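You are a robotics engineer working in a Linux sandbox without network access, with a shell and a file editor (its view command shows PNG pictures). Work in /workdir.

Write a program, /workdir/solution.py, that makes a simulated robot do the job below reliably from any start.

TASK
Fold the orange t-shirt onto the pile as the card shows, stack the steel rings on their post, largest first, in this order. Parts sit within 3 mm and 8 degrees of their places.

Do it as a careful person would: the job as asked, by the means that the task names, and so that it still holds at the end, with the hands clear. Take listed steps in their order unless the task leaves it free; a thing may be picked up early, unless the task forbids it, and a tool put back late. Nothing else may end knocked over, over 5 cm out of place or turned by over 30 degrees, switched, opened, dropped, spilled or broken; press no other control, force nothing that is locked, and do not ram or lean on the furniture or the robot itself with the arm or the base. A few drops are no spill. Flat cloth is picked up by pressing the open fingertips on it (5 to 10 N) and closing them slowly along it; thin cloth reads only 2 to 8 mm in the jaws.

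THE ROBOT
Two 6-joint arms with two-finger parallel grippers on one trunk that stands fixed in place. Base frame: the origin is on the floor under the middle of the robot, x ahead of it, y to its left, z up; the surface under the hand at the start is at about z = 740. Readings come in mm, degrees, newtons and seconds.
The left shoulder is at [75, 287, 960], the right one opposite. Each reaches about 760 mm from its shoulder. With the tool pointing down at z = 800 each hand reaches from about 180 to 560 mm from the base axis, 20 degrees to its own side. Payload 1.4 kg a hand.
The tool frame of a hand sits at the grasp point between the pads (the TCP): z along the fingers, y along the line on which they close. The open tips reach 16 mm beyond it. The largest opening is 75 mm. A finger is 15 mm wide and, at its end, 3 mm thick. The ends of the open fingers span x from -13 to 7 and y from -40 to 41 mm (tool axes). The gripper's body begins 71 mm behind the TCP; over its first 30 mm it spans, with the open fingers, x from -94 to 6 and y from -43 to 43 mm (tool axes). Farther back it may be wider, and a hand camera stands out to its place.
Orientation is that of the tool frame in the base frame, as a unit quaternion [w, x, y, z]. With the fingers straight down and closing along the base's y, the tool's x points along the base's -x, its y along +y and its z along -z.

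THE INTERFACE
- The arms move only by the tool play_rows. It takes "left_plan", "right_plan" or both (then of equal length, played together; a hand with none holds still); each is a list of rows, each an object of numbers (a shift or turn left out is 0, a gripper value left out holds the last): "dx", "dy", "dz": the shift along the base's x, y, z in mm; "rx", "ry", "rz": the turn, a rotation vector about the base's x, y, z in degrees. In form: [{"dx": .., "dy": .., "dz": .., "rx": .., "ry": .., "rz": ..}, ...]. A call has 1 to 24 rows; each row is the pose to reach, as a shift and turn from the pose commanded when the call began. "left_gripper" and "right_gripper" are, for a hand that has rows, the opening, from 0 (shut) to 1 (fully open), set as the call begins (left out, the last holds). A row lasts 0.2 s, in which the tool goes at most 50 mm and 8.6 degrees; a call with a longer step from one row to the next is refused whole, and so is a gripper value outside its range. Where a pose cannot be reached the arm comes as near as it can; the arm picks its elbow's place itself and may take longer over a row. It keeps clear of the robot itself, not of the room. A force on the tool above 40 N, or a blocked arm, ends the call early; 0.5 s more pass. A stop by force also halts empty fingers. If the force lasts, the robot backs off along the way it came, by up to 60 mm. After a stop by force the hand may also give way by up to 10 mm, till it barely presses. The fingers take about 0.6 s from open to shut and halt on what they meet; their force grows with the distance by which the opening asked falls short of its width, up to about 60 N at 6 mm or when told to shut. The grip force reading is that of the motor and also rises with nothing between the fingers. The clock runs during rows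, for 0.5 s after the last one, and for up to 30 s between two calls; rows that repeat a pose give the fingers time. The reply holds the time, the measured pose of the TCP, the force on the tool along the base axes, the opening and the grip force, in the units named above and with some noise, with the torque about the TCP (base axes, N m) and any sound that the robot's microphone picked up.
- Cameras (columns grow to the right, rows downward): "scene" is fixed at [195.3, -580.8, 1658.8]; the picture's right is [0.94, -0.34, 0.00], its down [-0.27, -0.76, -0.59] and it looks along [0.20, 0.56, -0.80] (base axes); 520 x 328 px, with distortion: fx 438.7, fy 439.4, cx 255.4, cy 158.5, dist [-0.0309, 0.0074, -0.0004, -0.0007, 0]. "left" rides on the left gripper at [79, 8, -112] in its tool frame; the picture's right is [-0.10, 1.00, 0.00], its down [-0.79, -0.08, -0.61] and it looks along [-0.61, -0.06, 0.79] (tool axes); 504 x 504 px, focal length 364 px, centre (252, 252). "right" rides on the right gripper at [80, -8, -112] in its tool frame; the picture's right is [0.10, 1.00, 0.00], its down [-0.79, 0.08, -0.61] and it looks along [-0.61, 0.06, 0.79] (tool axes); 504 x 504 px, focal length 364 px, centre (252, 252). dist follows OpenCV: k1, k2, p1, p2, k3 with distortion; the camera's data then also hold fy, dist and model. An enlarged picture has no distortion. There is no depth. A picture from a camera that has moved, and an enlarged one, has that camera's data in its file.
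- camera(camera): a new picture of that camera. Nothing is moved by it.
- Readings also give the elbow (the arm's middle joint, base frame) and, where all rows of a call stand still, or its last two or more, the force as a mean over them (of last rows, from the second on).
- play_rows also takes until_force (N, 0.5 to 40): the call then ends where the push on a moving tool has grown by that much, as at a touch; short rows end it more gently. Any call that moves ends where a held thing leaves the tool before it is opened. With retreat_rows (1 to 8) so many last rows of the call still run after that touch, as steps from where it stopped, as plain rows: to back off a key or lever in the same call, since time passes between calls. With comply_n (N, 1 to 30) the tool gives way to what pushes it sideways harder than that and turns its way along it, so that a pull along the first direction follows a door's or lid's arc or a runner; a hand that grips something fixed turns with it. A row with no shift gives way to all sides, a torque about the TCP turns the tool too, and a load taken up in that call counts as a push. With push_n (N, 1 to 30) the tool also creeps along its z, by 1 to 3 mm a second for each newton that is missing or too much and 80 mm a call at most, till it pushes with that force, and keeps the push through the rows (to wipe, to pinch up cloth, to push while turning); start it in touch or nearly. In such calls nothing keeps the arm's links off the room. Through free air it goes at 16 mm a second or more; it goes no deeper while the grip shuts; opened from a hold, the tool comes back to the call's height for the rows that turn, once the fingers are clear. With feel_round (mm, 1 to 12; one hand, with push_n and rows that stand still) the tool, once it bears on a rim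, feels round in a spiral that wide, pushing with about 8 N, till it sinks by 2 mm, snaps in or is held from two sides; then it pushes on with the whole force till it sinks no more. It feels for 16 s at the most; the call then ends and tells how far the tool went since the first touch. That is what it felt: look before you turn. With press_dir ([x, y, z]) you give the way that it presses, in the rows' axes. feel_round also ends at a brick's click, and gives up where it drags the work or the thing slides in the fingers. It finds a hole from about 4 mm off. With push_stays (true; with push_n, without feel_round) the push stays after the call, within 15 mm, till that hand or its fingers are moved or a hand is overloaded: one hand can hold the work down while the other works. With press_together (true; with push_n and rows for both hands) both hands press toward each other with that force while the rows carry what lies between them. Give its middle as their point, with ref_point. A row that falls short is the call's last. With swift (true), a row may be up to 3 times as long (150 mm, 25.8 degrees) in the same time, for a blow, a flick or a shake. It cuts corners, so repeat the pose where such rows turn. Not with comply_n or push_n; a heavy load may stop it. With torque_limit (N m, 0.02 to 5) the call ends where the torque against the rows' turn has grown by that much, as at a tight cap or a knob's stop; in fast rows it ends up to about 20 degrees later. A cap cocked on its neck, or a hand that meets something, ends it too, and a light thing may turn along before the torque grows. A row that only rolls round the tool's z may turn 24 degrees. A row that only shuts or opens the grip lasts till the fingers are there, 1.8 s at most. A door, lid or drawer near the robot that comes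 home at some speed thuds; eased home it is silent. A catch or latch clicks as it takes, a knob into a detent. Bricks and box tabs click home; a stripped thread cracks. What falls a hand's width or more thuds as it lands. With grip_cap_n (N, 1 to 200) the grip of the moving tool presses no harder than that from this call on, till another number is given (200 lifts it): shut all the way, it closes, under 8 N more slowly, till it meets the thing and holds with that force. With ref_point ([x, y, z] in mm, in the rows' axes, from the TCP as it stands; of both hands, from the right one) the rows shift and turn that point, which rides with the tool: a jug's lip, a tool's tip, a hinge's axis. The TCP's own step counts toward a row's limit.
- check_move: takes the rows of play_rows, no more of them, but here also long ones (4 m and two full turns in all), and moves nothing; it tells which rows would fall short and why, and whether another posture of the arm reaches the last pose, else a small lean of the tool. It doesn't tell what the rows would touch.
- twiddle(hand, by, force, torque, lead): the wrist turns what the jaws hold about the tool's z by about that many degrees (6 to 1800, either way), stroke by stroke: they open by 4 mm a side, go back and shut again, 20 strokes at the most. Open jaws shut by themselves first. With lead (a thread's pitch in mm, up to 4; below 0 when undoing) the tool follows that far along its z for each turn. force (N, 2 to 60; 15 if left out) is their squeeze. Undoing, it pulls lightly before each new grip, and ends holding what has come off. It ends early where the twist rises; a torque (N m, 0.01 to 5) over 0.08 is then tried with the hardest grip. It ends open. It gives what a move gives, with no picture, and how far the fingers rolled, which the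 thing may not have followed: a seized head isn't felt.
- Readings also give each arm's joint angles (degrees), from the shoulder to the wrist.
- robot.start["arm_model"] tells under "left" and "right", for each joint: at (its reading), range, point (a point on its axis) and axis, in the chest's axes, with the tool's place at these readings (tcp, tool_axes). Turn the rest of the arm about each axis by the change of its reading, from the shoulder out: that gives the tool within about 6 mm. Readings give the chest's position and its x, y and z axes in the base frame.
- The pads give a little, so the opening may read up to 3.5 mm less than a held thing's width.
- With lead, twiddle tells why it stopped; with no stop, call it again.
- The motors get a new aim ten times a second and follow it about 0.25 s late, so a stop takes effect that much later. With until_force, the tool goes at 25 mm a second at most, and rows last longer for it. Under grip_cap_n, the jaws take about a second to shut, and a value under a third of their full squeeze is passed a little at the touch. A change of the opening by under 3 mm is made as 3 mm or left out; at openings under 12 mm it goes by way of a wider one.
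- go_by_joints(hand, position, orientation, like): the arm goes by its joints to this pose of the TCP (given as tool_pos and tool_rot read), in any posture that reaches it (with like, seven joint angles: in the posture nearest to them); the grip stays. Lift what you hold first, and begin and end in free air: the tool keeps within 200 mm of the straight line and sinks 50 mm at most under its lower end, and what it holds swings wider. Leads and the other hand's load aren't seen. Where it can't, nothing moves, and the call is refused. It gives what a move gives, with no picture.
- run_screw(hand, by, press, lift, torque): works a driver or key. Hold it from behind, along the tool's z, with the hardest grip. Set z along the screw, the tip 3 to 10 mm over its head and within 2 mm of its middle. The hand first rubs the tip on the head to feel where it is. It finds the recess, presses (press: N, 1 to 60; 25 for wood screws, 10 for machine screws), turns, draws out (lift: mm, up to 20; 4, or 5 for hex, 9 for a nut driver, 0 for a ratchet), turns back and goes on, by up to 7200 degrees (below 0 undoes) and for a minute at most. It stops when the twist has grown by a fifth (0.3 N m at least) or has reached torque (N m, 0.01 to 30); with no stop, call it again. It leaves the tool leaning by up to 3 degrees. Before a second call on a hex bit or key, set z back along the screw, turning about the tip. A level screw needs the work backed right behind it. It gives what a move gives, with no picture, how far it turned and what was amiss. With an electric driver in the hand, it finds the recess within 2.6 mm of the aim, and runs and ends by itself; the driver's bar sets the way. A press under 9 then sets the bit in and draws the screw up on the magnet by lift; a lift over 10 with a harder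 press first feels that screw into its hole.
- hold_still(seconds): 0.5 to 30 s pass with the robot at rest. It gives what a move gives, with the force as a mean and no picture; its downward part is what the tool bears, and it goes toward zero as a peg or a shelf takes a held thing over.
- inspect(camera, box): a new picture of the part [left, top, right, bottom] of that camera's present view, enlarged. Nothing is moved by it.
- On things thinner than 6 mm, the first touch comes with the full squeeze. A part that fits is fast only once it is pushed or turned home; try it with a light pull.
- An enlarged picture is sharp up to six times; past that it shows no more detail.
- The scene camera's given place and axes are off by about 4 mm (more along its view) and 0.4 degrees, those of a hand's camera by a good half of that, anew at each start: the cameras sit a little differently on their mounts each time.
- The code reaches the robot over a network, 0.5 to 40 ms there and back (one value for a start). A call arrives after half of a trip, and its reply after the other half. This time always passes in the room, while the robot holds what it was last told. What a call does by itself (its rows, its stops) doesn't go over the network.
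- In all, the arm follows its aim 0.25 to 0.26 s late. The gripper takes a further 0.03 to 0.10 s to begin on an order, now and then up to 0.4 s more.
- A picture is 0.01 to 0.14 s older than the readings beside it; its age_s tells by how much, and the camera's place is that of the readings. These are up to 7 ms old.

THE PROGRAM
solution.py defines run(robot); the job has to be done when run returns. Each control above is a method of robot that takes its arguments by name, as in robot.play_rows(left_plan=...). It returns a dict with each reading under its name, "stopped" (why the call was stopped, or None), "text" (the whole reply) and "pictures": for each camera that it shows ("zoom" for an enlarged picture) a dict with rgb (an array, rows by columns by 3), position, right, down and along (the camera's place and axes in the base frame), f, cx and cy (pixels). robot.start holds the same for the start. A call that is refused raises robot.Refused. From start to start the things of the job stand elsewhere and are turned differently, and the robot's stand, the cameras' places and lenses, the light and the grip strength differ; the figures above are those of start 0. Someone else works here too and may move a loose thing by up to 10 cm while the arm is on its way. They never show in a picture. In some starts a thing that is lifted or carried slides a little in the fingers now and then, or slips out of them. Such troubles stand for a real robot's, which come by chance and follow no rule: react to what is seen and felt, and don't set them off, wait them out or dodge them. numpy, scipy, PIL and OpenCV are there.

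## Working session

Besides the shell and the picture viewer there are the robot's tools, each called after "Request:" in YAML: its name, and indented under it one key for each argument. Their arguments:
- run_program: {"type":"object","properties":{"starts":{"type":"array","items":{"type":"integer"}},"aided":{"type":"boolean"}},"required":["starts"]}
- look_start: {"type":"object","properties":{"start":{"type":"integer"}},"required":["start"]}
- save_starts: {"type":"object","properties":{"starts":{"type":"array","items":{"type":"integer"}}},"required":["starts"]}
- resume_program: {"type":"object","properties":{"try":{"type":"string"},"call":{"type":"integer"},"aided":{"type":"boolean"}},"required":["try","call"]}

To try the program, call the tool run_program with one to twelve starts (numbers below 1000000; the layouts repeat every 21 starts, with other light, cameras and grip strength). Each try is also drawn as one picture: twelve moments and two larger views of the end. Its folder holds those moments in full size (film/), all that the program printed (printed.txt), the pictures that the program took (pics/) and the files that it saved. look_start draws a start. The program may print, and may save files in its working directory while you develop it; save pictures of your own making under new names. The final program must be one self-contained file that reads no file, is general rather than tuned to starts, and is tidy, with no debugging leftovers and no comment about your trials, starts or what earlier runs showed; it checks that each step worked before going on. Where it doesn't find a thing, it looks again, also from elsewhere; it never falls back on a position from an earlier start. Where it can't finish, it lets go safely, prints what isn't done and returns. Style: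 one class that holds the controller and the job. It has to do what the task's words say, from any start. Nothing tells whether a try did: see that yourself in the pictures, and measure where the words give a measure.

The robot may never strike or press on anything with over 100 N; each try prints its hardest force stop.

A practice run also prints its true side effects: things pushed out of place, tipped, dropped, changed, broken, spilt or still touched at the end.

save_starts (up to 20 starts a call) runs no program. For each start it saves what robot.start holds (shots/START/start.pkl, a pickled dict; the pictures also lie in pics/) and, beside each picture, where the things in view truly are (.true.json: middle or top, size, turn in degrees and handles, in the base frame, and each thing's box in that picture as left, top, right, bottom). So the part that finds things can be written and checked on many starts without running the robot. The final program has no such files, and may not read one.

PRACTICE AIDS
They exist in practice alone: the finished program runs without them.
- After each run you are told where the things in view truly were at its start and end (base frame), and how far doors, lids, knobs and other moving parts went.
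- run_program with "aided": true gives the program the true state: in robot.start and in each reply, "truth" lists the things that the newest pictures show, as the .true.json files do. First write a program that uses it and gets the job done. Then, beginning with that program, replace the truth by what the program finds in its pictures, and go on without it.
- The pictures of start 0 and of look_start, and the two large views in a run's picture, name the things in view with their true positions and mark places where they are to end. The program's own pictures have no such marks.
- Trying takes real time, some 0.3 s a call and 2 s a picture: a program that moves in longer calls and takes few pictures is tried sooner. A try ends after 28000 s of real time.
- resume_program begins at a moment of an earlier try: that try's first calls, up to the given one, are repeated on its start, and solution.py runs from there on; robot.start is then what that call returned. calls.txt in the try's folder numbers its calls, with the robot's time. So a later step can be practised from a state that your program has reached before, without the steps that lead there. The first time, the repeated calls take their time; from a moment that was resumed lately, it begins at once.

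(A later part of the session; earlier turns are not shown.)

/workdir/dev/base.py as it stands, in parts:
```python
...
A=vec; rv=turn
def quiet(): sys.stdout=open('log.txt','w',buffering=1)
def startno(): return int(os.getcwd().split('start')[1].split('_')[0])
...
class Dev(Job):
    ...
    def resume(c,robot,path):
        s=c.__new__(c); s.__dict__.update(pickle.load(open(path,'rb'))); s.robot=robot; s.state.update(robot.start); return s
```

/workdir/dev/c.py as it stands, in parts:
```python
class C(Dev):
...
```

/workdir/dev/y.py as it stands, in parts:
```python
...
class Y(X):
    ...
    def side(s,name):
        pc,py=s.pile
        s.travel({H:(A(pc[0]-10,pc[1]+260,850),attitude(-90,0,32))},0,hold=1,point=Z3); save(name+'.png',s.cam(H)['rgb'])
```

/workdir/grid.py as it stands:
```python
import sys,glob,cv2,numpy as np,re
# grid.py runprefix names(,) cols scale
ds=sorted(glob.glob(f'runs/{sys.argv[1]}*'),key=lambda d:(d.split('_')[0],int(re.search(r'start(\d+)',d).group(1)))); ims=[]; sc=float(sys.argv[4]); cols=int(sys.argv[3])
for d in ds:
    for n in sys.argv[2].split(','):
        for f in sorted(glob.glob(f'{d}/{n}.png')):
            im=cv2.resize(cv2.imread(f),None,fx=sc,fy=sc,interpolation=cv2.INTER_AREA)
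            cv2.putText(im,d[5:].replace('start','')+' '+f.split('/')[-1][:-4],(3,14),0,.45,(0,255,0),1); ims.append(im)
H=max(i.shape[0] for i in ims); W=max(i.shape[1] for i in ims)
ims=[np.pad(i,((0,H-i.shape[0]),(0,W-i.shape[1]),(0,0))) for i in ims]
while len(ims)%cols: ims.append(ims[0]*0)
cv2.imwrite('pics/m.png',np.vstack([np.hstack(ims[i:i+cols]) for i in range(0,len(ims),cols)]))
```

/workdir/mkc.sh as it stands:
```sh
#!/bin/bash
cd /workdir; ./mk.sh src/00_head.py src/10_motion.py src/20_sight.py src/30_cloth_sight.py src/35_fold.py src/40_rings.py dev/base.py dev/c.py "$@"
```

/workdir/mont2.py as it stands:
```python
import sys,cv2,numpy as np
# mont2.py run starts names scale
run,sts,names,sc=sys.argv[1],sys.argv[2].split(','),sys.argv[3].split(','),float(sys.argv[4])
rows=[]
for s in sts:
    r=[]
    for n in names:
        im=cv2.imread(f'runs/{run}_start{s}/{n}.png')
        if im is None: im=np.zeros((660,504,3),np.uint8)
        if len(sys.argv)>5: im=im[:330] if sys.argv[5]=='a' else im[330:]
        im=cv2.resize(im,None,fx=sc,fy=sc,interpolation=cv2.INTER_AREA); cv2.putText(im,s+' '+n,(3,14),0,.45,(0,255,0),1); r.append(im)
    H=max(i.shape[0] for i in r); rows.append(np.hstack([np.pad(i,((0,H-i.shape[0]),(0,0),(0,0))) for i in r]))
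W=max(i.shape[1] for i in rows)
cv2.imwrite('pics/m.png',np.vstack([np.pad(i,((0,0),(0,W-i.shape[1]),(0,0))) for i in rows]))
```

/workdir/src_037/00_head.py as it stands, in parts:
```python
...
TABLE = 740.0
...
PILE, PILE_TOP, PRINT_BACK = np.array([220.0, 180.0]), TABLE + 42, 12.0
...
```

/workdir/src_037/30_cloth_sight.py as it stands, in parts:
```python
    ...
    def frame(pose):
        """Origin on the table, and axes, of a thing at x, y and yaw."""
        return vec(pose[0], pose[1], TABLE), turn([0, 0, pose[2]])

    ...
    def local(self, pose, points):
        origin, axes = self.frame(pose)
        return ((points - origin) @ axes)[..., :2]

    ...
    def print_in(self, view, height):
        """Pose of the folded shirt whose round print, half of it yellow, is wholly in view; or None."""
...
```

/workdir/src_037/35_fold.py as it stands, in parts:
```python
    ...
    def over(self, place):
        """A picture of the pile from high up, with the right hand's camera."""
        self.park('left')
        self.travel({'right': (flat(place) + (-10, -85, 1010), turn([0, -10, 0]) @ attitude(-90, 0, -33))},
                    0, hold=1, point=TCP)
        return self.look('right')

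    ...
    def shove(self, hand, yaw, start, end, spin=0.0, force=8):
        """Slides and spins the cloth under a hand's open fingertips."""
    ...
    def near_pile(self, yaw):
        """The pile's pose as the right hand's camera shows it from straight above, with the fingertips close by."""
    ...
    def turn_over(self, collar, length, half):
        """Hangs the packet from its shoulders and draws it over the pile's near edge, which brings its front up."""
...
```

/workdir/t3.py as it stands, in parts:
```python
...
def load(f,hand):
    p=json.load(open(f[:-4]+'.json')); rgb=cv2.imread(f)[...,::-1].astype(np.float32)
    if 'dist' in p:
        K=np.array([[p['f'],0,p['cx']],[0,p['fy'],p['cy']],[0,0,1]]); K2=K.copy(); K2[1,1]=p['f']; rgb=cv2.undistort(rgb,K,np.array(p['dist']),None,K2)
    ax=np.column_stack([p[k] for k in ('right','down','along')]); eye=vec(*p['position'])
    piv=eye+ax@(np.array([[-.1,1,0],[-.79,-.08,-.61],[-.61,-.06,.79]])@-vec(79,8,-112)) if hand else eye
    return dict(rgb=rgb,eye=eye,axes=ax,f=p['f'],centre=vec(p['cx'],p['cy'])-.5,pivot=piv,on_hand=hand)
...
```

View /workdir/pics/m.png

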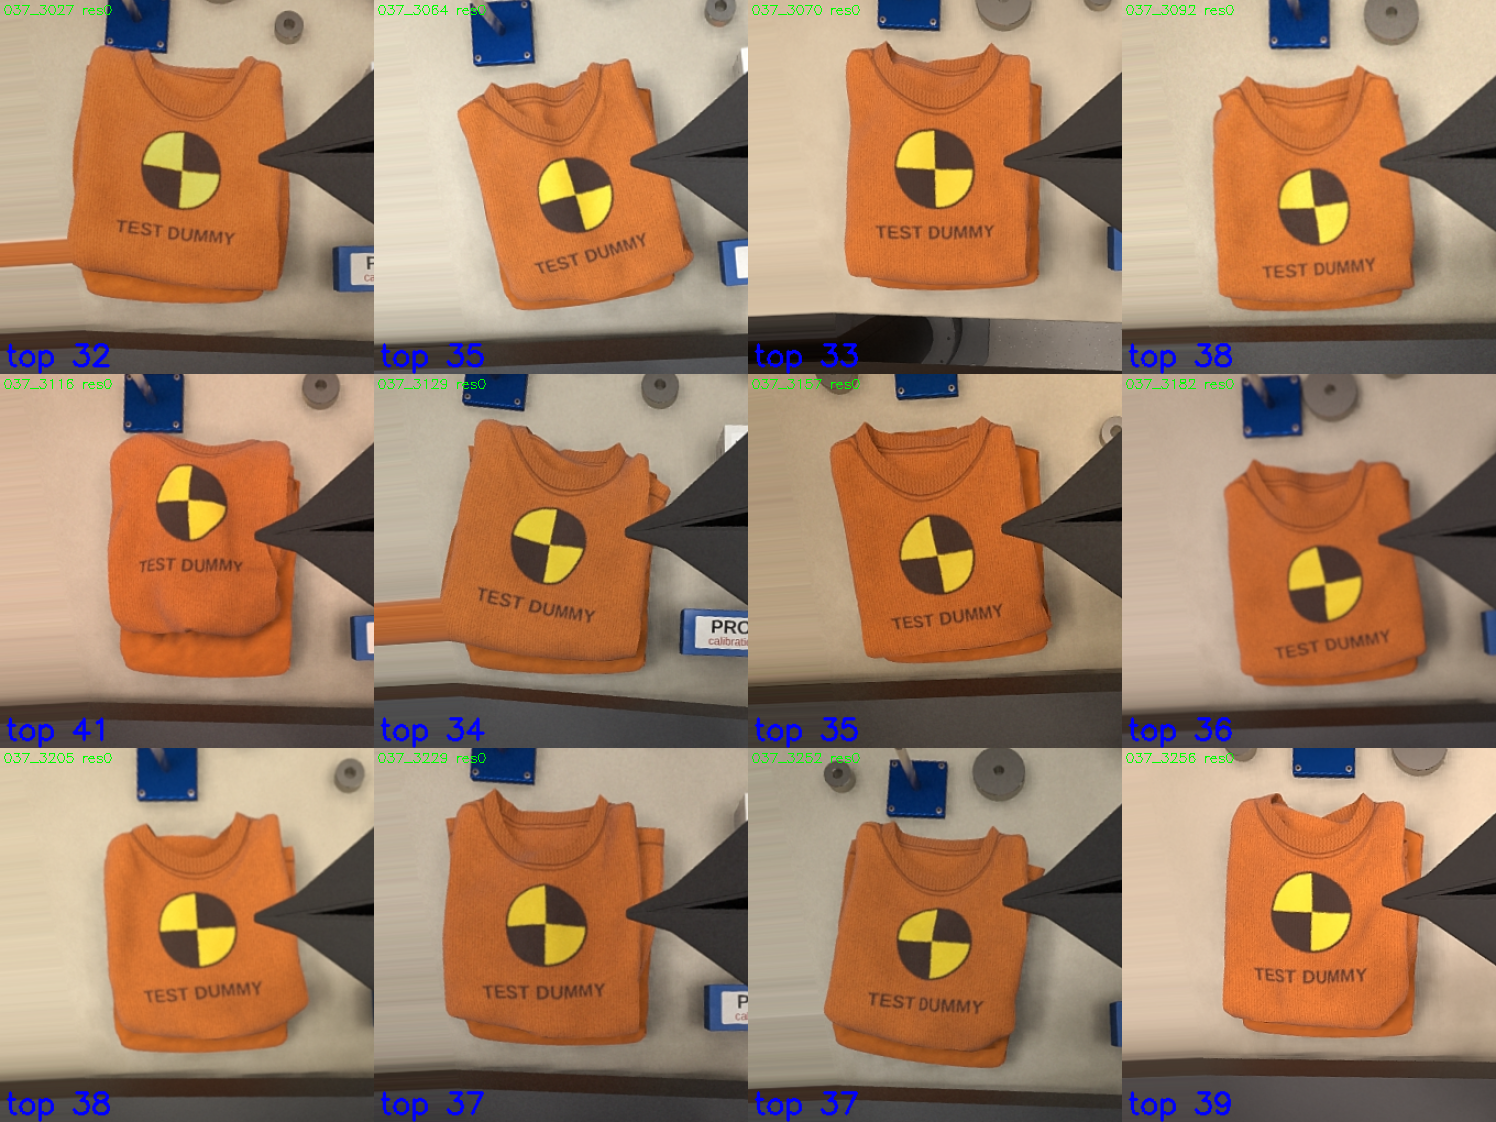

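```bash
cd /workdir && python3 - <<'E'
import pickle,glob,numpy as np
for d in sorted(glob.glob('runs/037_start*')):
    fs=sorted(glob.glob(d+'/v*_right.pkl'))
    for f in fs:
        v=pickle.load(open(f,'rb'))
        if 'poses' not in v: break
        last=v
    for t in last['truth']:
        if 'orange t' in t['name']:
            print(d[-4:],{k:t[k] for k in t if k not in('box','name','own_corners')})
print([t for t in last['truth'] if t['name'].startswith('folded')])
print([t for t in last['truth'] if 'orange t' in t['name']])
E
```

```text
3027 {'centre': [305.0, -149.0, 794.0], 'corners': [[207.0, -238.0, 805.0], [406.0, -234.0, 799.0], [414.0, -63.0, 793.0], [223.0, -60.0, 795.0]], 'top_z': 814.0, 'lies_open': 0.28, 'neck': [414.0, -156.0, 780.0]}
3027 {'centre': [300.0, -141.0, 771.0], 'size': [189.0, 229.0, 21.0], 'yaw': -90.0, 'tilt': 0, 'foot_top_z': [761.0, 782.0]}
3027 {'centre': [310.0, -138.0, 750.0], 'size': [189.0, 229.0, 21.0], 'yaw': -93.0, 'tilt': 0, 'foot_top_z': [738.0, 762.0]}
3064 {'centre': [302.0, -263.0, 795.0], 'corners': [[206.0, -200.0, 786.0], [240.0, -368.0, 797.0], [420.0, -314.0, 793.0], [382.0, -157.0, 793.0]], 'top_z': 817.0, 'lies_open': 0.24, 'neck': [402.0, -239.0, 791.0]}
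3064 {'centre': [305.0, -254.0, 771.0], 'size': [189.0, 229.0, 21.0], 'yaw': -84.0, 'tilt': 0, 'foot_top_z': [761.0, 782.0]}
3064 {'centre': [317.0, -246.0, 750.0], 'size': [189.0, 229.0, 21.0], 'yaw': -86.0, 'tilt': 0, 'foot_top_z': [738.0, 762.0]}
3070 {'centre': [338.0, -230.0, 796.0], 'corners': [[244.0, -152.0, 798.0], [249.0, -315.0, 794.0], [446.0, -309.0, 798.0], [443.0, -144.0, 793.0]], 'top_z': 815.0, 'lies_open': 0.25, 'neck': [449.0, -222.0, 785.0]}
3070 {'centre': [341.0, -236.0, 771.0], 'size': [189.0, 229.0, 21.0], 'yaw': -87.0, 'tilt': 0, 'foot_top_z': [761.0, 782.0]}
3070 {'centre': [352.0, -230.0, 750.0], 'size': [189.0, 229.0, 21.0], 'yaw': -90.0, 'tilt': 0, 'foot_top_z': [738.0, 762.0]}
3092 {'centre': [280.0, -107.0, 795.0], 'corners': [[193.0, -24.0, 805.0], [197.0, -197.0, 800.0], [379.0, -185.0, 783.0], [380.0, -15.0, 784.0]], 'top_z': 820.0, 'lies_open': 0.24, 'neck': [381.0, -101.0, 797.0]}
3092 {'centre': [285.0, -98.0, 771.0], 'size': [189.0, 229.0, 21.0], 'yaw': -88.0, 'tilt': 0, 'foot_top_z': [761.0, 782.0]}
3092 {'centre': [295.0, -94.0, 750.0], 'size': [189.0, 229.0, 21.0], 'yaw': -91.0, 'tilt': 0, 'foot_top_z': [738.0, 762.0]}
3116 {'centre': [324.0, -149.0, 796.0], 'corners': [[230.0, -80.0, 788.0], [243.0, -220.0, 801.0], [418.0, -231.0, 765.0], [420.0, -77.0, 784.0]], 'top_z': 823.0, 'lies_open': 0.22, 'neck': [419.0, -146.0, 754.0]}
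3116 {'centre': [297.0, -151.0, 771.0], 'size': [189.0, 229.0, 21.0], 'yaw': -91.0, 'tilt': 0, 'foot_top_z': [761.0, 782.0]}
3116 {'centre': [307.0, -148.0, 750.0], 'size': [189.0, 229.0, 21.0], 'yaw': -93.0, 'tilt': 0, 'foot_top_z': [738.0, 762.0]}
3129 {'centre': [287.0, -172.0, 795.0], 'corners': [[200.0, -256.0, 800.0], [355.0, -275.0, 787.0], [403.0, -95.0, 793.0], [201.0, -79.0, 793.0]], 'top_z': 816.0, 'lies_open': 0.25, 'neck': [389.0, -172.0, 785.0]}
3129 {'centre': [287.0, -175.0, 771.0], 'size': [189.0, 229.0, 21.0], 'yaw': -87.0, 'tilt': 0, 'foot_top_z': [761.0, 782.0]}
3129 {'centre': [299.0, -170.0, 750.0], 'size': [189.0, 229.0, 21.0], 'yaw': -90.0, 'tilt': 0, 'foot_top_z': [738.0, 762.0]}
3157 {'centre': [285.0, -101.0, 796.0], 'corners': [[188.0, -26.0, 800.0], [210.0, -199.0, 800.0], [389.0, -168.0, 802.0], [376.0, -6.0, 803.0]], 'top_z': 817.0, 'lies_open': 0.24, 'neck': [388.0, -91.0, 793.0]}
3157 {'centre': [287.0, -106.0, 771.0], 'size': [189.0, 229.0, 21.0], 'yaw': -88.0, 'tilt': 0, 'foot_top_z': [761.0, 782.0]}
3157 {'centre': [298.0, -101.0, 750.0], 'size': [189.0, 229.0, 21.0], 'yaw': -90.0, 'tilt': 0, 'foot_top_z': [738.0, 762.0]}
3182 {'centre': [287.0, -243.0, 797.0], 'corners': [[199.0, -163.0, 797.0], [212.0, -336.0, 792.0], [389.0, -316.0, 791.0], [382.0, -152.0, 788.0]], 'top_z': 818.0, 'lies_open': 0.23, 'neck': [384.0, -230.0, 788.0]}
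3182 {'centre': [293.0, -240.0, 771.0], 'size': [189.0, 229.0, 21.0], 'yaw': -88.0, 'tilt': 0, 'foot_top_z': [761.0, 782.0]}
3182 {'centre': [303.0, -235.0, 750.0], 'size': [189.0, 229.0, 21.0], 'yaw': -90.0, 'tilt': 0, 'foot_top_z': [738.0, 762.0]}
3205 {'centre': [294.0, -180.0, 797.0], 'corners': [[210.0, -107.0, 797.0], [233.0, -276.0, 809.0], [407.0, -249.0, 795.0], [378.0, -85.0, 785.0]], 'top_z': 820.0, 'lies_open': 0.23, 'neck': [375.0, -176.0, 794.0]}
3205 {'centre': [295.0, -171.0, 771.0], 'size': [189.0, 229.0, 21.0], 'yaw': -89.0, 'tilt': 0, 'foot_top_z': [761.0, 782.0]}
3205 {'centre': [305.0, -167.0, 750.0], 'size': [189.0, 229.0, 21.0], 'yaw': -92.0, 'tilt': 0, 'foot_top_z': [738.0, 762.0]}
3229 {'centre': [293.0, -198.0, 796.0], 'corners': [[211.0, -117.0, 798.0], [203.0, -283.0, 793.0], [389.0, -297.0, 790.0], [386.0, -100.0, 788.0]], 'top_z': 819.0, 'lies_open': 0.25, 'neck': [400.0, -191.0, 784.0]}
3229 {'centre': [297.0, -204.0, 771.0], 'size': [189.0, 229.0, 21.0], 'yaw': -89.0, 'tilt': 0, 'foot_top_z': [761.0, 782.0]}
3229 {'centre': [307.0, -200.0, 750.0], 'size': [189.0, 229.0, 21.0], 'yaw': -92.0, 'tilt': 0, 'foot_top_z': [738.0, 762.0]}
3252 {'centre': [296.0, -120.0, 796.0], 'corners': [[216.0, -198.0, 809.0], [375.0, -223.0, 783.0], [396.0, -35.0, 785.0], [224.0, -32.0, 795.0]], 'top_z': 819.0, 'lies_open': 0.24, 'neck': [402.0, -124.0, 783.0]}
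3252 {'centre': [295.0, -117.0, 771.0], 'size': [189.0, 229.0, 21.0], 'yaw': -96.0, 'tilt': 0, 'foot_top_z': [761.0, 782.0]}
3252 {'centre': [305.0, -120.0, 750.0], 'size': [189.0, 229.0, 21.0], 'yaw': -99.0, 'tilt': 0, 'foot_top_z': [738.0, 762.0]}
3256 {'centre': [289.0, -89.0, 796.0], 'corners': [[203.0, -5.0, 787.0], [193.0, -143.0, 798.0], [396.0, -163.0, 794.0], [404.0, -15.0, 782.0]], 'top_z': 821.0, 'lies_open': 0.23, 'neck': [381.0, -79.0, 783.0]}
3256 {'centre': [292.0, -92.0, 771.0], 'size': [189.0, 229.0, 21.0], 'yaw': -91.0, 'tilt': 0, 'foot_top_z': [761.0, 782.0]}
3256 {'centre': [302.0, -90.0, 750.0], 'size': [189.0, 229.0, 21.0], 'yaw': -94.0, 'tilt': 0, 'foot_top_z': [738.0, 762.0]}
[{'name': 'folded orange t-shirt', 'centre': [292.0, -92.0, 771.0], 'size': [189.0, 229.0, 21.0], 'yaw': -91.0, 'tilt': 0, 'foot_top_z': [761.0, 782.0]}, {'name': 'folded orange t-shirt', 'centre': [302.0, -90.0, 750.0], 'size': [189.0, 229.0, 21.0], 'yaw': -94.0, 'tilt': 0, 'foot_top_z': [738.0, 762.0]}]
[{'name': 'orange t-shirt', 'centre': [289.0, -89.0, 796.0], 'corners': [[203.0, -5.0, 787.0], [193.0, -143.0, 798.0], [396.0, -163.0, 794.0], [404.0, -15.0, 782.0]], 'top_z': 821.0, 'own_corners': [[359.0, -50.0, 790.0], [365.0, -150.0, 787.0], [323.0, -26.0, 790.0], [315.0, -154.0, 802.0]], 'lies_open': 0.23, 'neck': [381.0, -79.0, 783.0]}, {'name': 'folded orange t-shirt', 'centre': [292.0, -92.0, 771.0], 'size': [189.0, 229.0, 21.0], 'yaw': -91.0, 'tilt': 0, 'foot_top_z': [761.0, 782.0]}, {'name': 'folded orange t-shirt', 'centre': [302.0, -90.0, 750.0], 'size': [189.0, 229.0, 21.0], 'yaw': -94.0, 'tilt': 0, 'foot_top_z': [738.0, 762.0]}]
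```

```bash
cd /workdir && python3 grid.py 037 side 4 0.75
```

```text
(no output)
```

View /workdir/pics/m.png

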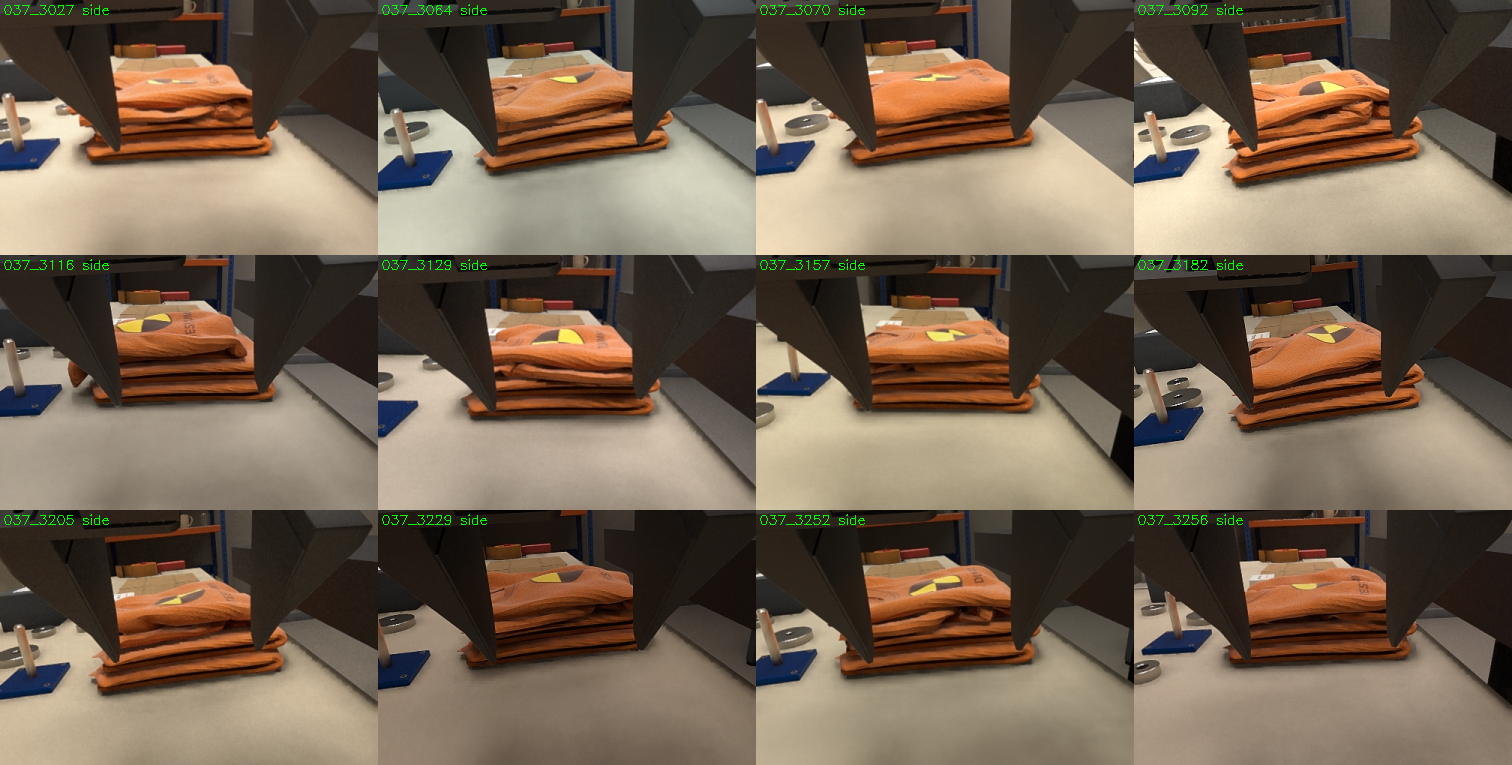

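```bash
cd /workdir && for d in runs/037_start*; do echo -n "${d: -4} "; grep -E "  freed" $d/log.txt | tail -1 | cut -c9-90 | tr '\n' ' '; echo; echo -n "     "; grep RESULT $d/log.txt | tail -1 | sed -E 's/.*own //; s/top.*pile//' | tr '\n' ' '; grep "  print" $d/log.txt | sed -n '2p;$p' | tr '\n' ' '; echo; done; python3 st.py 037 short | paste - - | cut -c1-150
```

```text
3027 [[103, 46, 58], [88, -57, 46], [20, 32, 49], [31, -64, 63], [110, -14, 43]] top 79 
     [[104, 44, 54], [85, -63, 47], [21, 32, 49], [32, -64, 62], [114, -15, 40]]  [ 300. -141.    0.]   print [ 283.5 -130.9   -2. ]   print [ 309.7 -140.9   -4.7] 
3064 [[89, 42, 62], [93, -35, 50], [4, 52, 52], [21, -60, 56], [94, 1, 63]] top 96.0 
     [[89, 39, 56], [93, -34, 47], [5, 53, 51], [22, -61, 56], [98, 4, 51]]  [ 305. -254.    6.]   print [ 286.3 -260.6    9.2]   print [ 295.5 -265.6   14. ] 
3070 [[80, 48, 50], [73, -44, 46], [36, 68, 49], [19, -52, 57], [99, 6, 53]] top 84.0 
     [[81, 45, 49], [73, -44, 46], [41, 67, 49], [23, -53, 58], [108, 8, 45]]  [ 341. -236.    3.]   print [ 335.6 -244.7    0.7]   print [ 352.9 -230.6   -0.4] 
3092 [[93, 48, 50], [85, -66, 53], [7, 39, 63], [8, -66, 70], [91, -12, 66]] top 90.0 
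     [[94, 47, 48], [88, -65, 52], [8, 42, 61], [10, -64, 69], [95, -6, 57]]  [285. -98.   2.]   print [264.1 -96.4   3. ]   print [ 265.6 -106.     3.2] 
3116 [[99, 45, 49], [84, -61, 49], [49, 65, 50], [38, -46, 58], [105, 4, 52]] top 87.0 
     [[104, 43, 48], [88, -61, 47], [65, 65, 51], [59, -44, 59], [121, 7, 14]]  [ 297. -151.   -1.]   print [ 278.8 -160.2   -1. ]   print [ 345.  -151.9   -6.9] 
3129 [[97, 45, 49], [74, -77, 53], [12, 53, 64], [14, -62, 64], [94, -1, 46]] top 82.0 
     [[99, 43, 47], [76, -79, 50], [13, 54, 63], [21, -62, 61], [102, -2, 45]]  [ 287. -175.    3.]   print [ 271.  -168.4   -1.3]   print [ 294.8 -166.9  -12.6] 
3157 [[88, 68, 50], [90, -37, 56], [-8, 51, 51], [17, -57, 62], [97, 6, 60]] top 84.0 
     [[94, 67, 49], [92, -34, 51], [-6, 52, 51], [21, -57, 62], [101, 11, 53]]  [ 287. -106.    2.]   print [ 281.7 -112.8    4.6]   print [287.1 -99.5   7. ] 
3182 [[89, 55, 51], [70, -50, 47], [33, 22, 60], [19, -45, 62], [84, 0, 61]] top 90.0 
     [[88, 53, 47], [69, -51, 47], [34, 24, 60], [23, -47, 63], [91, 6, 48]]  [ 293. -240.    2.]   print [ 268.  -246.4    4.4]   print [ 270.5 -249.6    8.7] 
3205 [[85, 45, 57], [73, -67, 47], [1, 50, 52], [33, -28, 57], [74, 7, 61]] top 90.0 
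     [[90, 40, 48], [74, -67, 47], [9, 53, 51], [42, -27, 53], [79, -6, 54]]  [ 295. -171.    1.]   print [ 278.8 -175.1    1.7]   print [ 298.  -178.8    5.2] 
3229 [[88, 52, 61], [82, -53, 47], [26, 67, 51], [-4, 19, 65], [95, 7, 46]] top 91.0 
     [[90, 48, 53], [78, -56, 47], [27, 68, 51], [-1, 18, 62], [103, 11, 44]]  [ 297. -204.    1.]   print [ 285.5 -195.1   -1.4]   print [ 297.3 -189.5   -1. ] 
3252 [[89, 52, 48], [81, -69, 47], [32, 59, 57], [12, -69, 62], [102, -1, 45]] top 87.0 
     [[89, 52, 49], [81, -70, 47], [32, 60, 57], [17, -68, 62], [107, 4, 43]]  [ 295. -117.   -6.]   print [ 269.9 -115.9   -7.9]   print [ 285.2 -123.3   -0.7] 
3256 [[65, 42, 52], [72, -54, 48], [29, 64, 50], [22, -62, 63], [87, 14, 43]] top 85.0 
     [[66, 43, 50], [74, -56, 47], [29, 66, 50], [24, -61, 62], [88, 14, 43]]  [292. -92.  -1.]   print [288.7 -95.7  -1.5]   print [307.8 -83.3  -2. ] 
3027 cuffs R  61 L  29 top34 | hem R -33 L -36 | len 233 w 182 | pinched hem 97 80 neck 67 | hang z 250 272 n 243 cuffs 218 214 | fold -93 -77 far 106
3064 cuffs R  65 L  60 top24 | hem R -52 L -42 | len 235 w 177 | pinched hem 99 96 neck 81 | hang z 262 276 n 223 cuffs 201 222 | fold -92 -76 far 86 
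3070 cuffs R  71 L  56 top26 | hem R -55 L -58 | len 240 w 173 | pinched hem 110 101 neck 69 | hang z 248 256 n 215 cuffs 214 208 | fold -96 -92 far 1
3092 cuffs R  65 L  42 top34 | hem R -30 L -42 | len 229 w 179 | pinched hem 82 81 neck 66 | hang z 281 274 n 236 cuffs 225 211 | fold -91 -89 far 90 
3116 cuffs R  59 L  54 top33 | hem R -60 L -68 | len 242 w 168 | pinched hem 114 97 neck 82 | hang z 263 258 n 203 cuffs 227 225 | fold -68 -52 far 12
3129 cuffs R  73 L  52 top33 | hem R -65 L -64 | len 246 w 175 | pinched hem 115 98 neck 71 | hang z 263 269 n 233 cuffs 224 223 | fold -91 -80 far 62
3157 cuffs R  71 L  37 top34 | hem R -41 L -44 | len 228 w 171 | pinched hem 94 83 neck 78 | hang z 265 268 n 235 cuffs 212 211 | fold -96 -80 far 92 
3182 cuffs R  45 L  24 top39 | hem R -61 L -56 | len 235 w 178 | pinched hem 100 90 neck 71 | hang z 262 260 n 230 cuffs 236 221 | fold -91 -84 far 92
3205 cuffs R  37 L  51 top28 | hem R -46 L -60 | len 239 w 176 | pinched hem 107 101 neck 66 | hang z 260 261 n 250 cuffs 209 231 | fold -83 -63 far 8
3229 cuffs R -10 L  56 top39 | hem R -36 L -40 | len 238 w 188 | pinched hem 116 94 neck 70 | hang z 234 265 n 214 cuffs 212 190 | fold -95 -84 far 90
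3252 cuffs R  69 L  60 top34 | hem R -49 L -49 | len 241 w 177 | pinched hem 107 106 neck 81 | hang z 262 267 n 219 cuffs 215 215 | fold -79 -70 far 9
3256 cuffs R  78 L  60 top25 | hem R -91 L -67 | len 250 w 168 | pinched hem 115 94 neck 69 | hang z 254 260 n 226 cuffs 231 220 | fold -98 -90 far 10
```

```bash
cd /workdir && python3 mont2.py 037 3070,3116,3182,3252 t1,t2,t3,s0,s1 0.55
```

```text
(no output)
```

View /workdir/pics/m.png

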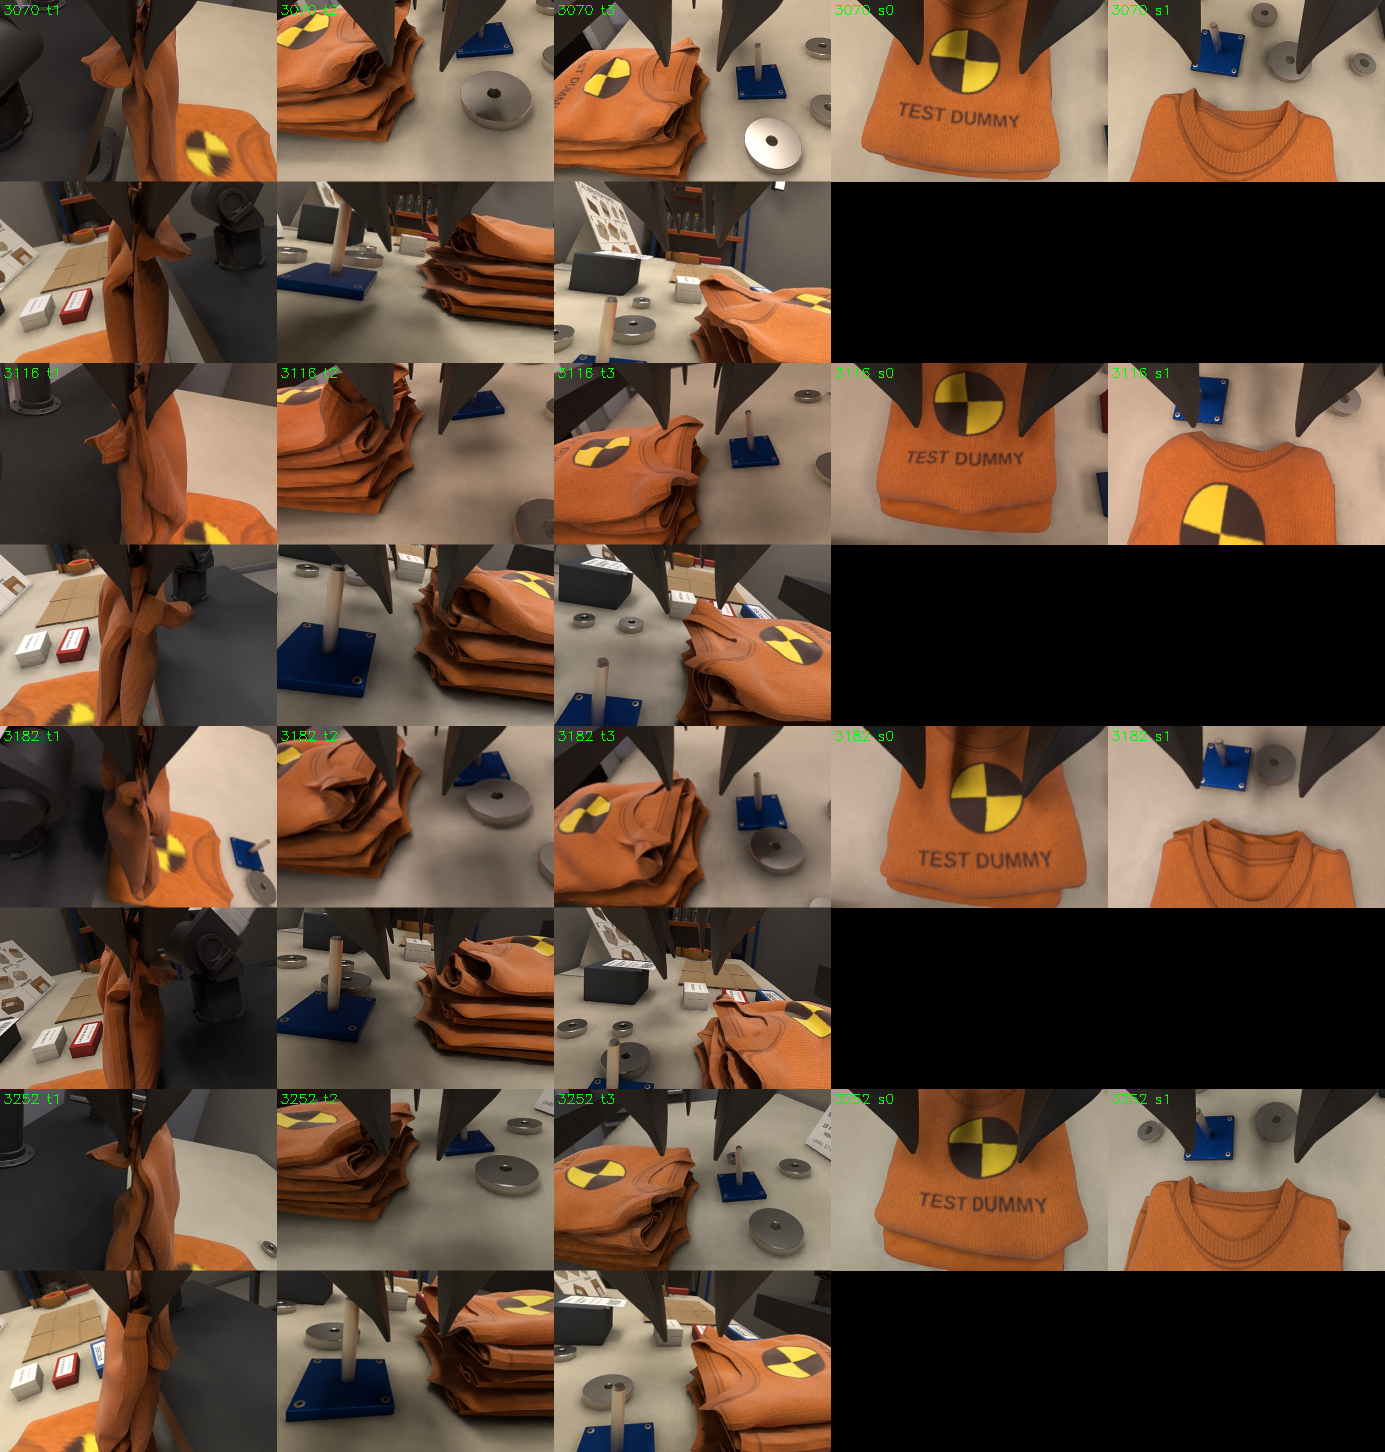

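```bash
cd /workdir && cp -r src src_037b 2>/dev/null; grep CHECK runs/037_start{3092,3182,3252,3205,3064}/log.txt; grep -E "  turn \(" runs/037_start{3092,3182,3252}/log.txt; ls dev; cat dev/$(ls -t dev | grep -v -E "^(c3|r2|c|base)\.py" | head -1) | head -30
```

```text
runs/037_start3092/log.txt:CHECK hem 51
runs/037_start3092/log.txt:CHECK turn 102
runs/037_start3182/log.txt:CHECK hem 52
runs/037_start3182/log.txt:CHECK turn 103
runs/037_start3252/log.txt:CHECK hem 53
runs/037_start3252/log.txt:CHECK turn 105
runs/037_start3205/log.txt:CHECK hem 51
runs/037_start3205/log.txt:CHECK turn 102
runs/037_start3064/log.txt:CHECK hem 50
runs/037_start3064/log.txt:CHECK turn 102
runs/037_start3092/log.txt:  turn (array([286. , 204.1,  -7.9]), np.float64(228.70677520602902), np.float64(89.44487427683381))
runs/037_start3182/log.txt:  turn (array([298.6, 219.4,  -8.4]), np.float64(235.38825485162528), np.float64(89.02471031696408))
runs/037_start3252/log.txt:  turn (array([282.4, 207. ,  -8.2]), np.float64(240.54209671352226), np.float64(88.37012336526777))
base.py
c.py
c1.py
c2.py
c3.py
e1.py
e2.py
e3.py
e4.py
e5.py
e6.py
e7.py
e8.py
e9.py
f1.py
k1.py
k2.py
lib.py
mot.py
p1.py
p2.py
p3.py
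r1.py
r2.py
s1.py
vis.py
x.py
y.py
import traceback
def run(robot):
    quiet(); b=C(robot); b.bend=52
    try:
        for py in (-92,-175,-255):
            b.pile=vec(288,py,0); pitch=vec(np.interp(py,(-230,-130),(42,30)),np.interp(py,(-230,-130),(19,29)))
            P=lambda u,h,t: b.pair(b.pile,u,h,vec(52,-52),t,pitch)
            for hand in HANDS[::-1]: b.travel({hand:P(-60,250,-15)[hand]},0,give=LEVEL)
            for tilt in (-25,-12,0,10):
              for h in (240,200,170,130):
                plans={hand+'_plan':[dict(zip(ROW,map(float,b.shift(hand,b.sent[hand],b.reach(hand,*P(u,h,tilt)[hand],give=LEVEL))))) for u in (-70,-85,-100,-115,-130,-145)] for hand in HANDS}
                r=robot.check_move(**plans); print(py,tilt,h,r['text'][:420].replace('\n',' '))
    except Exception: print(traceback.format_exc())
```

```bash
cd /workdir && cat > dev/g1.py <<'E'

import traceback
def run(robot):
    quiet(); st=startno(); b=C.resume(robot,f'/workdir/runs/037_start{st}/ck_turn.pkl')
    turn_args={3092:(A(286,204.1,-7.9),228.7,89.4),3182:(A(298.6,219.4,-8.4),235.4,89.0),3252:(A(282.4,207,-8.2),240.5,88.4)}[st]
    try:
        b.k=100; b.o['end']-=25
        b.tag='p'; mark=b.print_in(b.over(b.perch),PILE_TOP); b.near_pile(0); m2=b.print_in(b.over(b.perch),PILE_TOP); b.near_pile(90); b.tag=''
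        b.turn_over(*turn_args)
        def offset():
            seen=b.print_in(b.over(b.perch),PILE_TOP+28); d=A(*b.local(mark,seen),seen[2]-mark[2]); print('OFFSET',d); return d
        d=offset()
        for at,force,pull in ((55,3,12),(55,6,12),(-10,4,10)):
            o,ax=b.frame(b.pile); start=o+ax@A(d[0]-PRINT_BACK+at,d[1],PILE_TOP-TABLE+10)
            b.shove('right',b.pile[2],start,start+pull*ax[:,0],0,force)
            print('PULL',at,force,pull); d=offset()
    except Exception: print(traceback.format_exc())
E
./mkc.sh dev/r2.py dev/g1.py
```

```text
(no output)
```

Request:
resume_program:
  try: "037_start3252"
  call: 105
  aided: true

```text
start 3252: the program ran to its end; ended at 308 s after 83 calls; force stops 0; side effects: none; picture: runs/038_start3252/film.png
truly, at the start (base frame, mm): orange t-shirt middle [429.0, 319.0, 742.0], its own corners (two of the hem, then the upper outer ends) [[205.0, 143.0, 742.0], [190.0, 476.0, 742.0], [533.0, 577.0, 743.0], [555.0, 72.0, 743.0]], the middle of its top edge [632.0, 328.0, 742.0], 100% lying open; large ballast ring middle [500.0, -172.0, 746.0], turned -149.0 degrees; medium ballast ring middle [581.0, -50.0, 746.0], turned 150.0 degrees; small ballast ring middle [587.0, -274.0, 746.0], turned 142.0 degrees; tiny ballast ring middle [490.0, 4.0, 746.0], turned -142.0 degrees; folded orange t-shirt middle [295.0, -117.0, 771.0], turned -96.0 degrees; folded orange t-shirt middle [305.0, -120.0, 750.0], turned -99.0 degrees; gauge block box middle [320.0, -360.0, 754.0], turned -94.0 degrees; probe box middle [230.0, -360.0, 755.0], turned -87.0 degrees; load cell box middle [410.0, -360.0, 760.0], turned -85.0 degrees; address label middle [560.0, -380.0, 815.0], turned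 -90.0 degrees; label feeder middle [586.0, -380.0, 777.0], turned -90.0 degrees
truly, at the end (base frame, mm): orange t-shirt middle [281.0, -119.0, 798.0], its own corners (two of the hem, then the upper outer ends) [[373.0, -76.0, 790.0], [356.0, -190.0, 787.0], [315.0, -61.0, 803.0], [286.0, -186.0, 800.0]], the middle of its top edge [380.0, -133.0, 784.0], 23% lying open; large ballast ring middle [500.0, -172.0, 746.0], turned -149.0 degrees; medium ballast ring middle [581.0, -50.0, 746.0], turned 150.0 degrees; small ballast ring middle [587.0, -274.0, 746.0], turned 142.0 degrees; tiny ballast ring middle [490.0, 4.0, 746.0], turned -142.0 degrees; folded orange t-shirt middle [295.0, -117.0, 771.0], turned -96.0 degrees; folded orange t-shirt middle [305.0, -120.0, 750.0], turned -99.0 degrees; probe box middle [230.0, -360.0, 755.0], turned -87.0 degrees; gauge block box middle [320.0, -360.0, 754.0], turned -94.0 degrees; load cell box middle [410.0, -360.0, 760.0], turned -85.0 degrees; address label middle [560.0, -380.0, 815.0], turned -90.0 degrees; label feeder middle [586.0, -380.0, 777.0], turned -90.0 degrees
truly, parts that move: brown carton left wall turns from 90 (shut) to 0 (open) degrees: 2 at the start, 2 to 2 on the way, 2 at the end; brown carton left top flap turns from 90 (shut) to 0 (open) degrees: 0 at the start, 0 to 0 on the way, 0 at the end; brown carton left bottom flap turns from 90 (shut) to 0 (open) degrees: 0 at the start, 0 to 0 on the way, 0 at the end
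```

```bash
cd /workdir; sed -E 's/np.float64//g; s/array//g' runs/038_start3252/log.txt | cut -c1-230 | grep -v -E "carried|corner|behind"; python3 mont2.py 038 3252 res0,res1,res2,res3 1.1
```

```text
  print [ 270.9 -116.6   -8. ]
  print [ 280.9 -117.5   -7.3]
  near 0 (([-2. , -2.2]), (-1.3))
  print [ 270.5 -117.1   -8.5]
  print [ 284.6 -127.1   -7.8]
  near 90 (([  2.7, -11.5]), (-1.8))
CHECK turn 120
  turn (([282.4, 207. ,  -8.2]), 240.5, 88.4)
  held {'left': ([112.1,  58.3,   5.1]), 'right': ([115. , -66.6,   1.3])} [[109, 67, 38], [105, -59, 27], [125, 66, 5], [133, -62, 4], [73, -2, 9]] top 47.0
  lifted [[133, 69, 101], [127, -60, 97], [144, 67, 62], [148, -62, 55], [98, -1, 60]] top 111.0
  hang [[-124, 65, 256], [-143, -64, 264], [-115, 63, 216], [-129, -64, 217], [-166, -2, 224]] top 278.0
  [150] laid t=249.6 rt=1035 | [404.  -77.  800.7] e[0.7 2.3 0.7] z[-0.3 -0.5] Fz0.4 o35.6 | [ 383.4 -208.5  799.7] e[-2.9 -1.5 -0.3] z[-0.2  0.5] Fz0.0 o36.4
  laid [[71, 48, 51], [58, -67, 49], [11, 58, 62], [-6, -69, 62], [81, -9, 54]] top 97.0
  freed [[71, 48, 51], [58, -67, 49], [11, 58, 62], [-6, -69, 62], [81, -9, 53]] top 96.0
RESULT rect [[-93, -87], [53, -94], [72, 81], [-92, 82]] own [[71, 48, 51], [58, -67, 49], [11, 58, 62], [-6, -69, 62], [81, -9, 53]] top 96.0 pile [ 295. -117.   -6.]
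  print [ 259.8 -118.8   -2.2]
OFFSET [-10.7  -3.8   5.8]
  [165] down [0.0, 0.0] t=272.0 rt=1138 | [ 325.4 -133.1  791.9] e[-0.6 -1.3  2. ] z[-0. -0.] Fz7.1 o75.0
  shoved ('right', (-7.5499461395216185), ([ 326. , -131.8,  792. ]), ([ 337.9, -133.4,  792. ]), 0, 3)
  [167] up t=274.3 rt=1165 | [ 331.6 -134.   881.9] e[ 3.6  0.1 -0.1] z[0. 0.] Fz-0.3 o75.0
PULL 55 3 12
RESULT rect [[-92, -88], [78, -78], [73, 82], [-91, 82]] own [[71, 48, 49], [66, -66, 48], [13, 57, 62], [-5, -68, 62], [84, -8, 45]] top 83.0 pile [ 295. -117.   -6.]
  print [ 260.8 -119.9   -2. ]
OFFSET [-9.5 -4.7  6. ]
  [174] down [0.0, 0.0] t=287.1 rt=1209 | [ 325.9 -132.5  791. ] e[-1.1  0.4  0.7] z[-0. -0.] Fz10.2 o74.8
  shoved ('right', (-7.5499461395216185), ([ 327.1, -132.9,  792. ]), ([ 339. , -134.5,  792. ]), 0, 6)
  [176] up t=289.4 rt=1232 | [ 332.7 -135.   881.5] e[ 2.5 -0.5 -0.5] z[0. 0.] Fz-0.5 o75.0
PULL 55 6 12
RESULT rect [[-91, -88], [81, -80], [74, 82], [-91, 82]] own [[72, 48, 49], [67, -66, 48], [14, 57, 62], [-4, -69, 61], [86, -7, 44]] top 82.0 pile [ 295. -117.   -6.]
  print [ 262.4 -120.6   -2.8]
OFFSET [-7.9 -5.2  5.2]
  [184] down [0.0, 0.0] t=302.4 rt=1290 | [ 262.5 -127.2  793.9] e[-1.7 -2.1  1.2] z[-0. -0.] Fz9.1 o74.5
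  shoved ('right', (-7.5499461395216185), ([ 264.2, -125. ,  792. ]), ([ 274.1, -126.4,  792. ]), 0, 4)
  [186] up t=304.5 rt=1317 | [ 271.6 -121.2  881.6] e[ 5.5  5.6 -0.4] z[0. 0.] Fz-0.7 o74.8
PULL -10 4 10
RESULT rect [[-89, -88], [84, -82], [74, 84], [-92, 82]] own [[73, 48, 50], [68, -66, 47], [14, 57, 63], [-1, -69, 60], [86, -7, 44]] top 79.0 pile [ 295. -117.   -6.]
  print [ 263.8 -121.8   -3.6]
OFFSET [-6.3 -6.1  4.4]
```

View /workdir/pics/m.png

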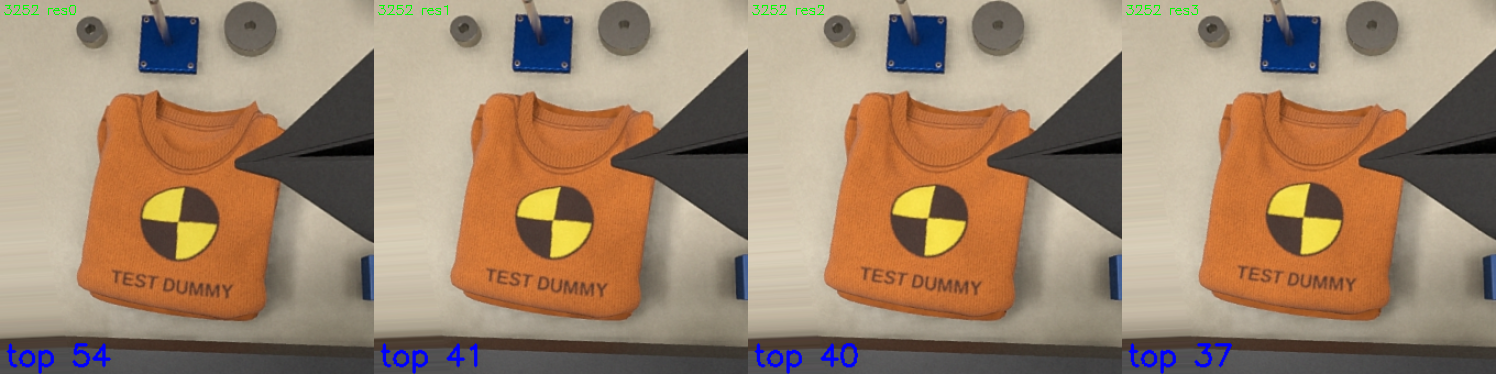

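```bash
cd /workdir && python3 - <<'E'
import cv2,numpy as np
ims=[]
for s in (3252,3092,3027,3229,3182,3129):
    im=cv2.imread(f'runs/037_start{s}/side.png')[60:260,80:420]; ims.append(cv2.resize(im,None,fx=2.1,fy=2.1,interpolation=cv2.INTER_CUBIC))
cv2.imwrite('pics/m.png',np.vstack([np.hstack(ims[i:i+2]) for i in (0,2,4)]))
E
```

```text
(no output)
```

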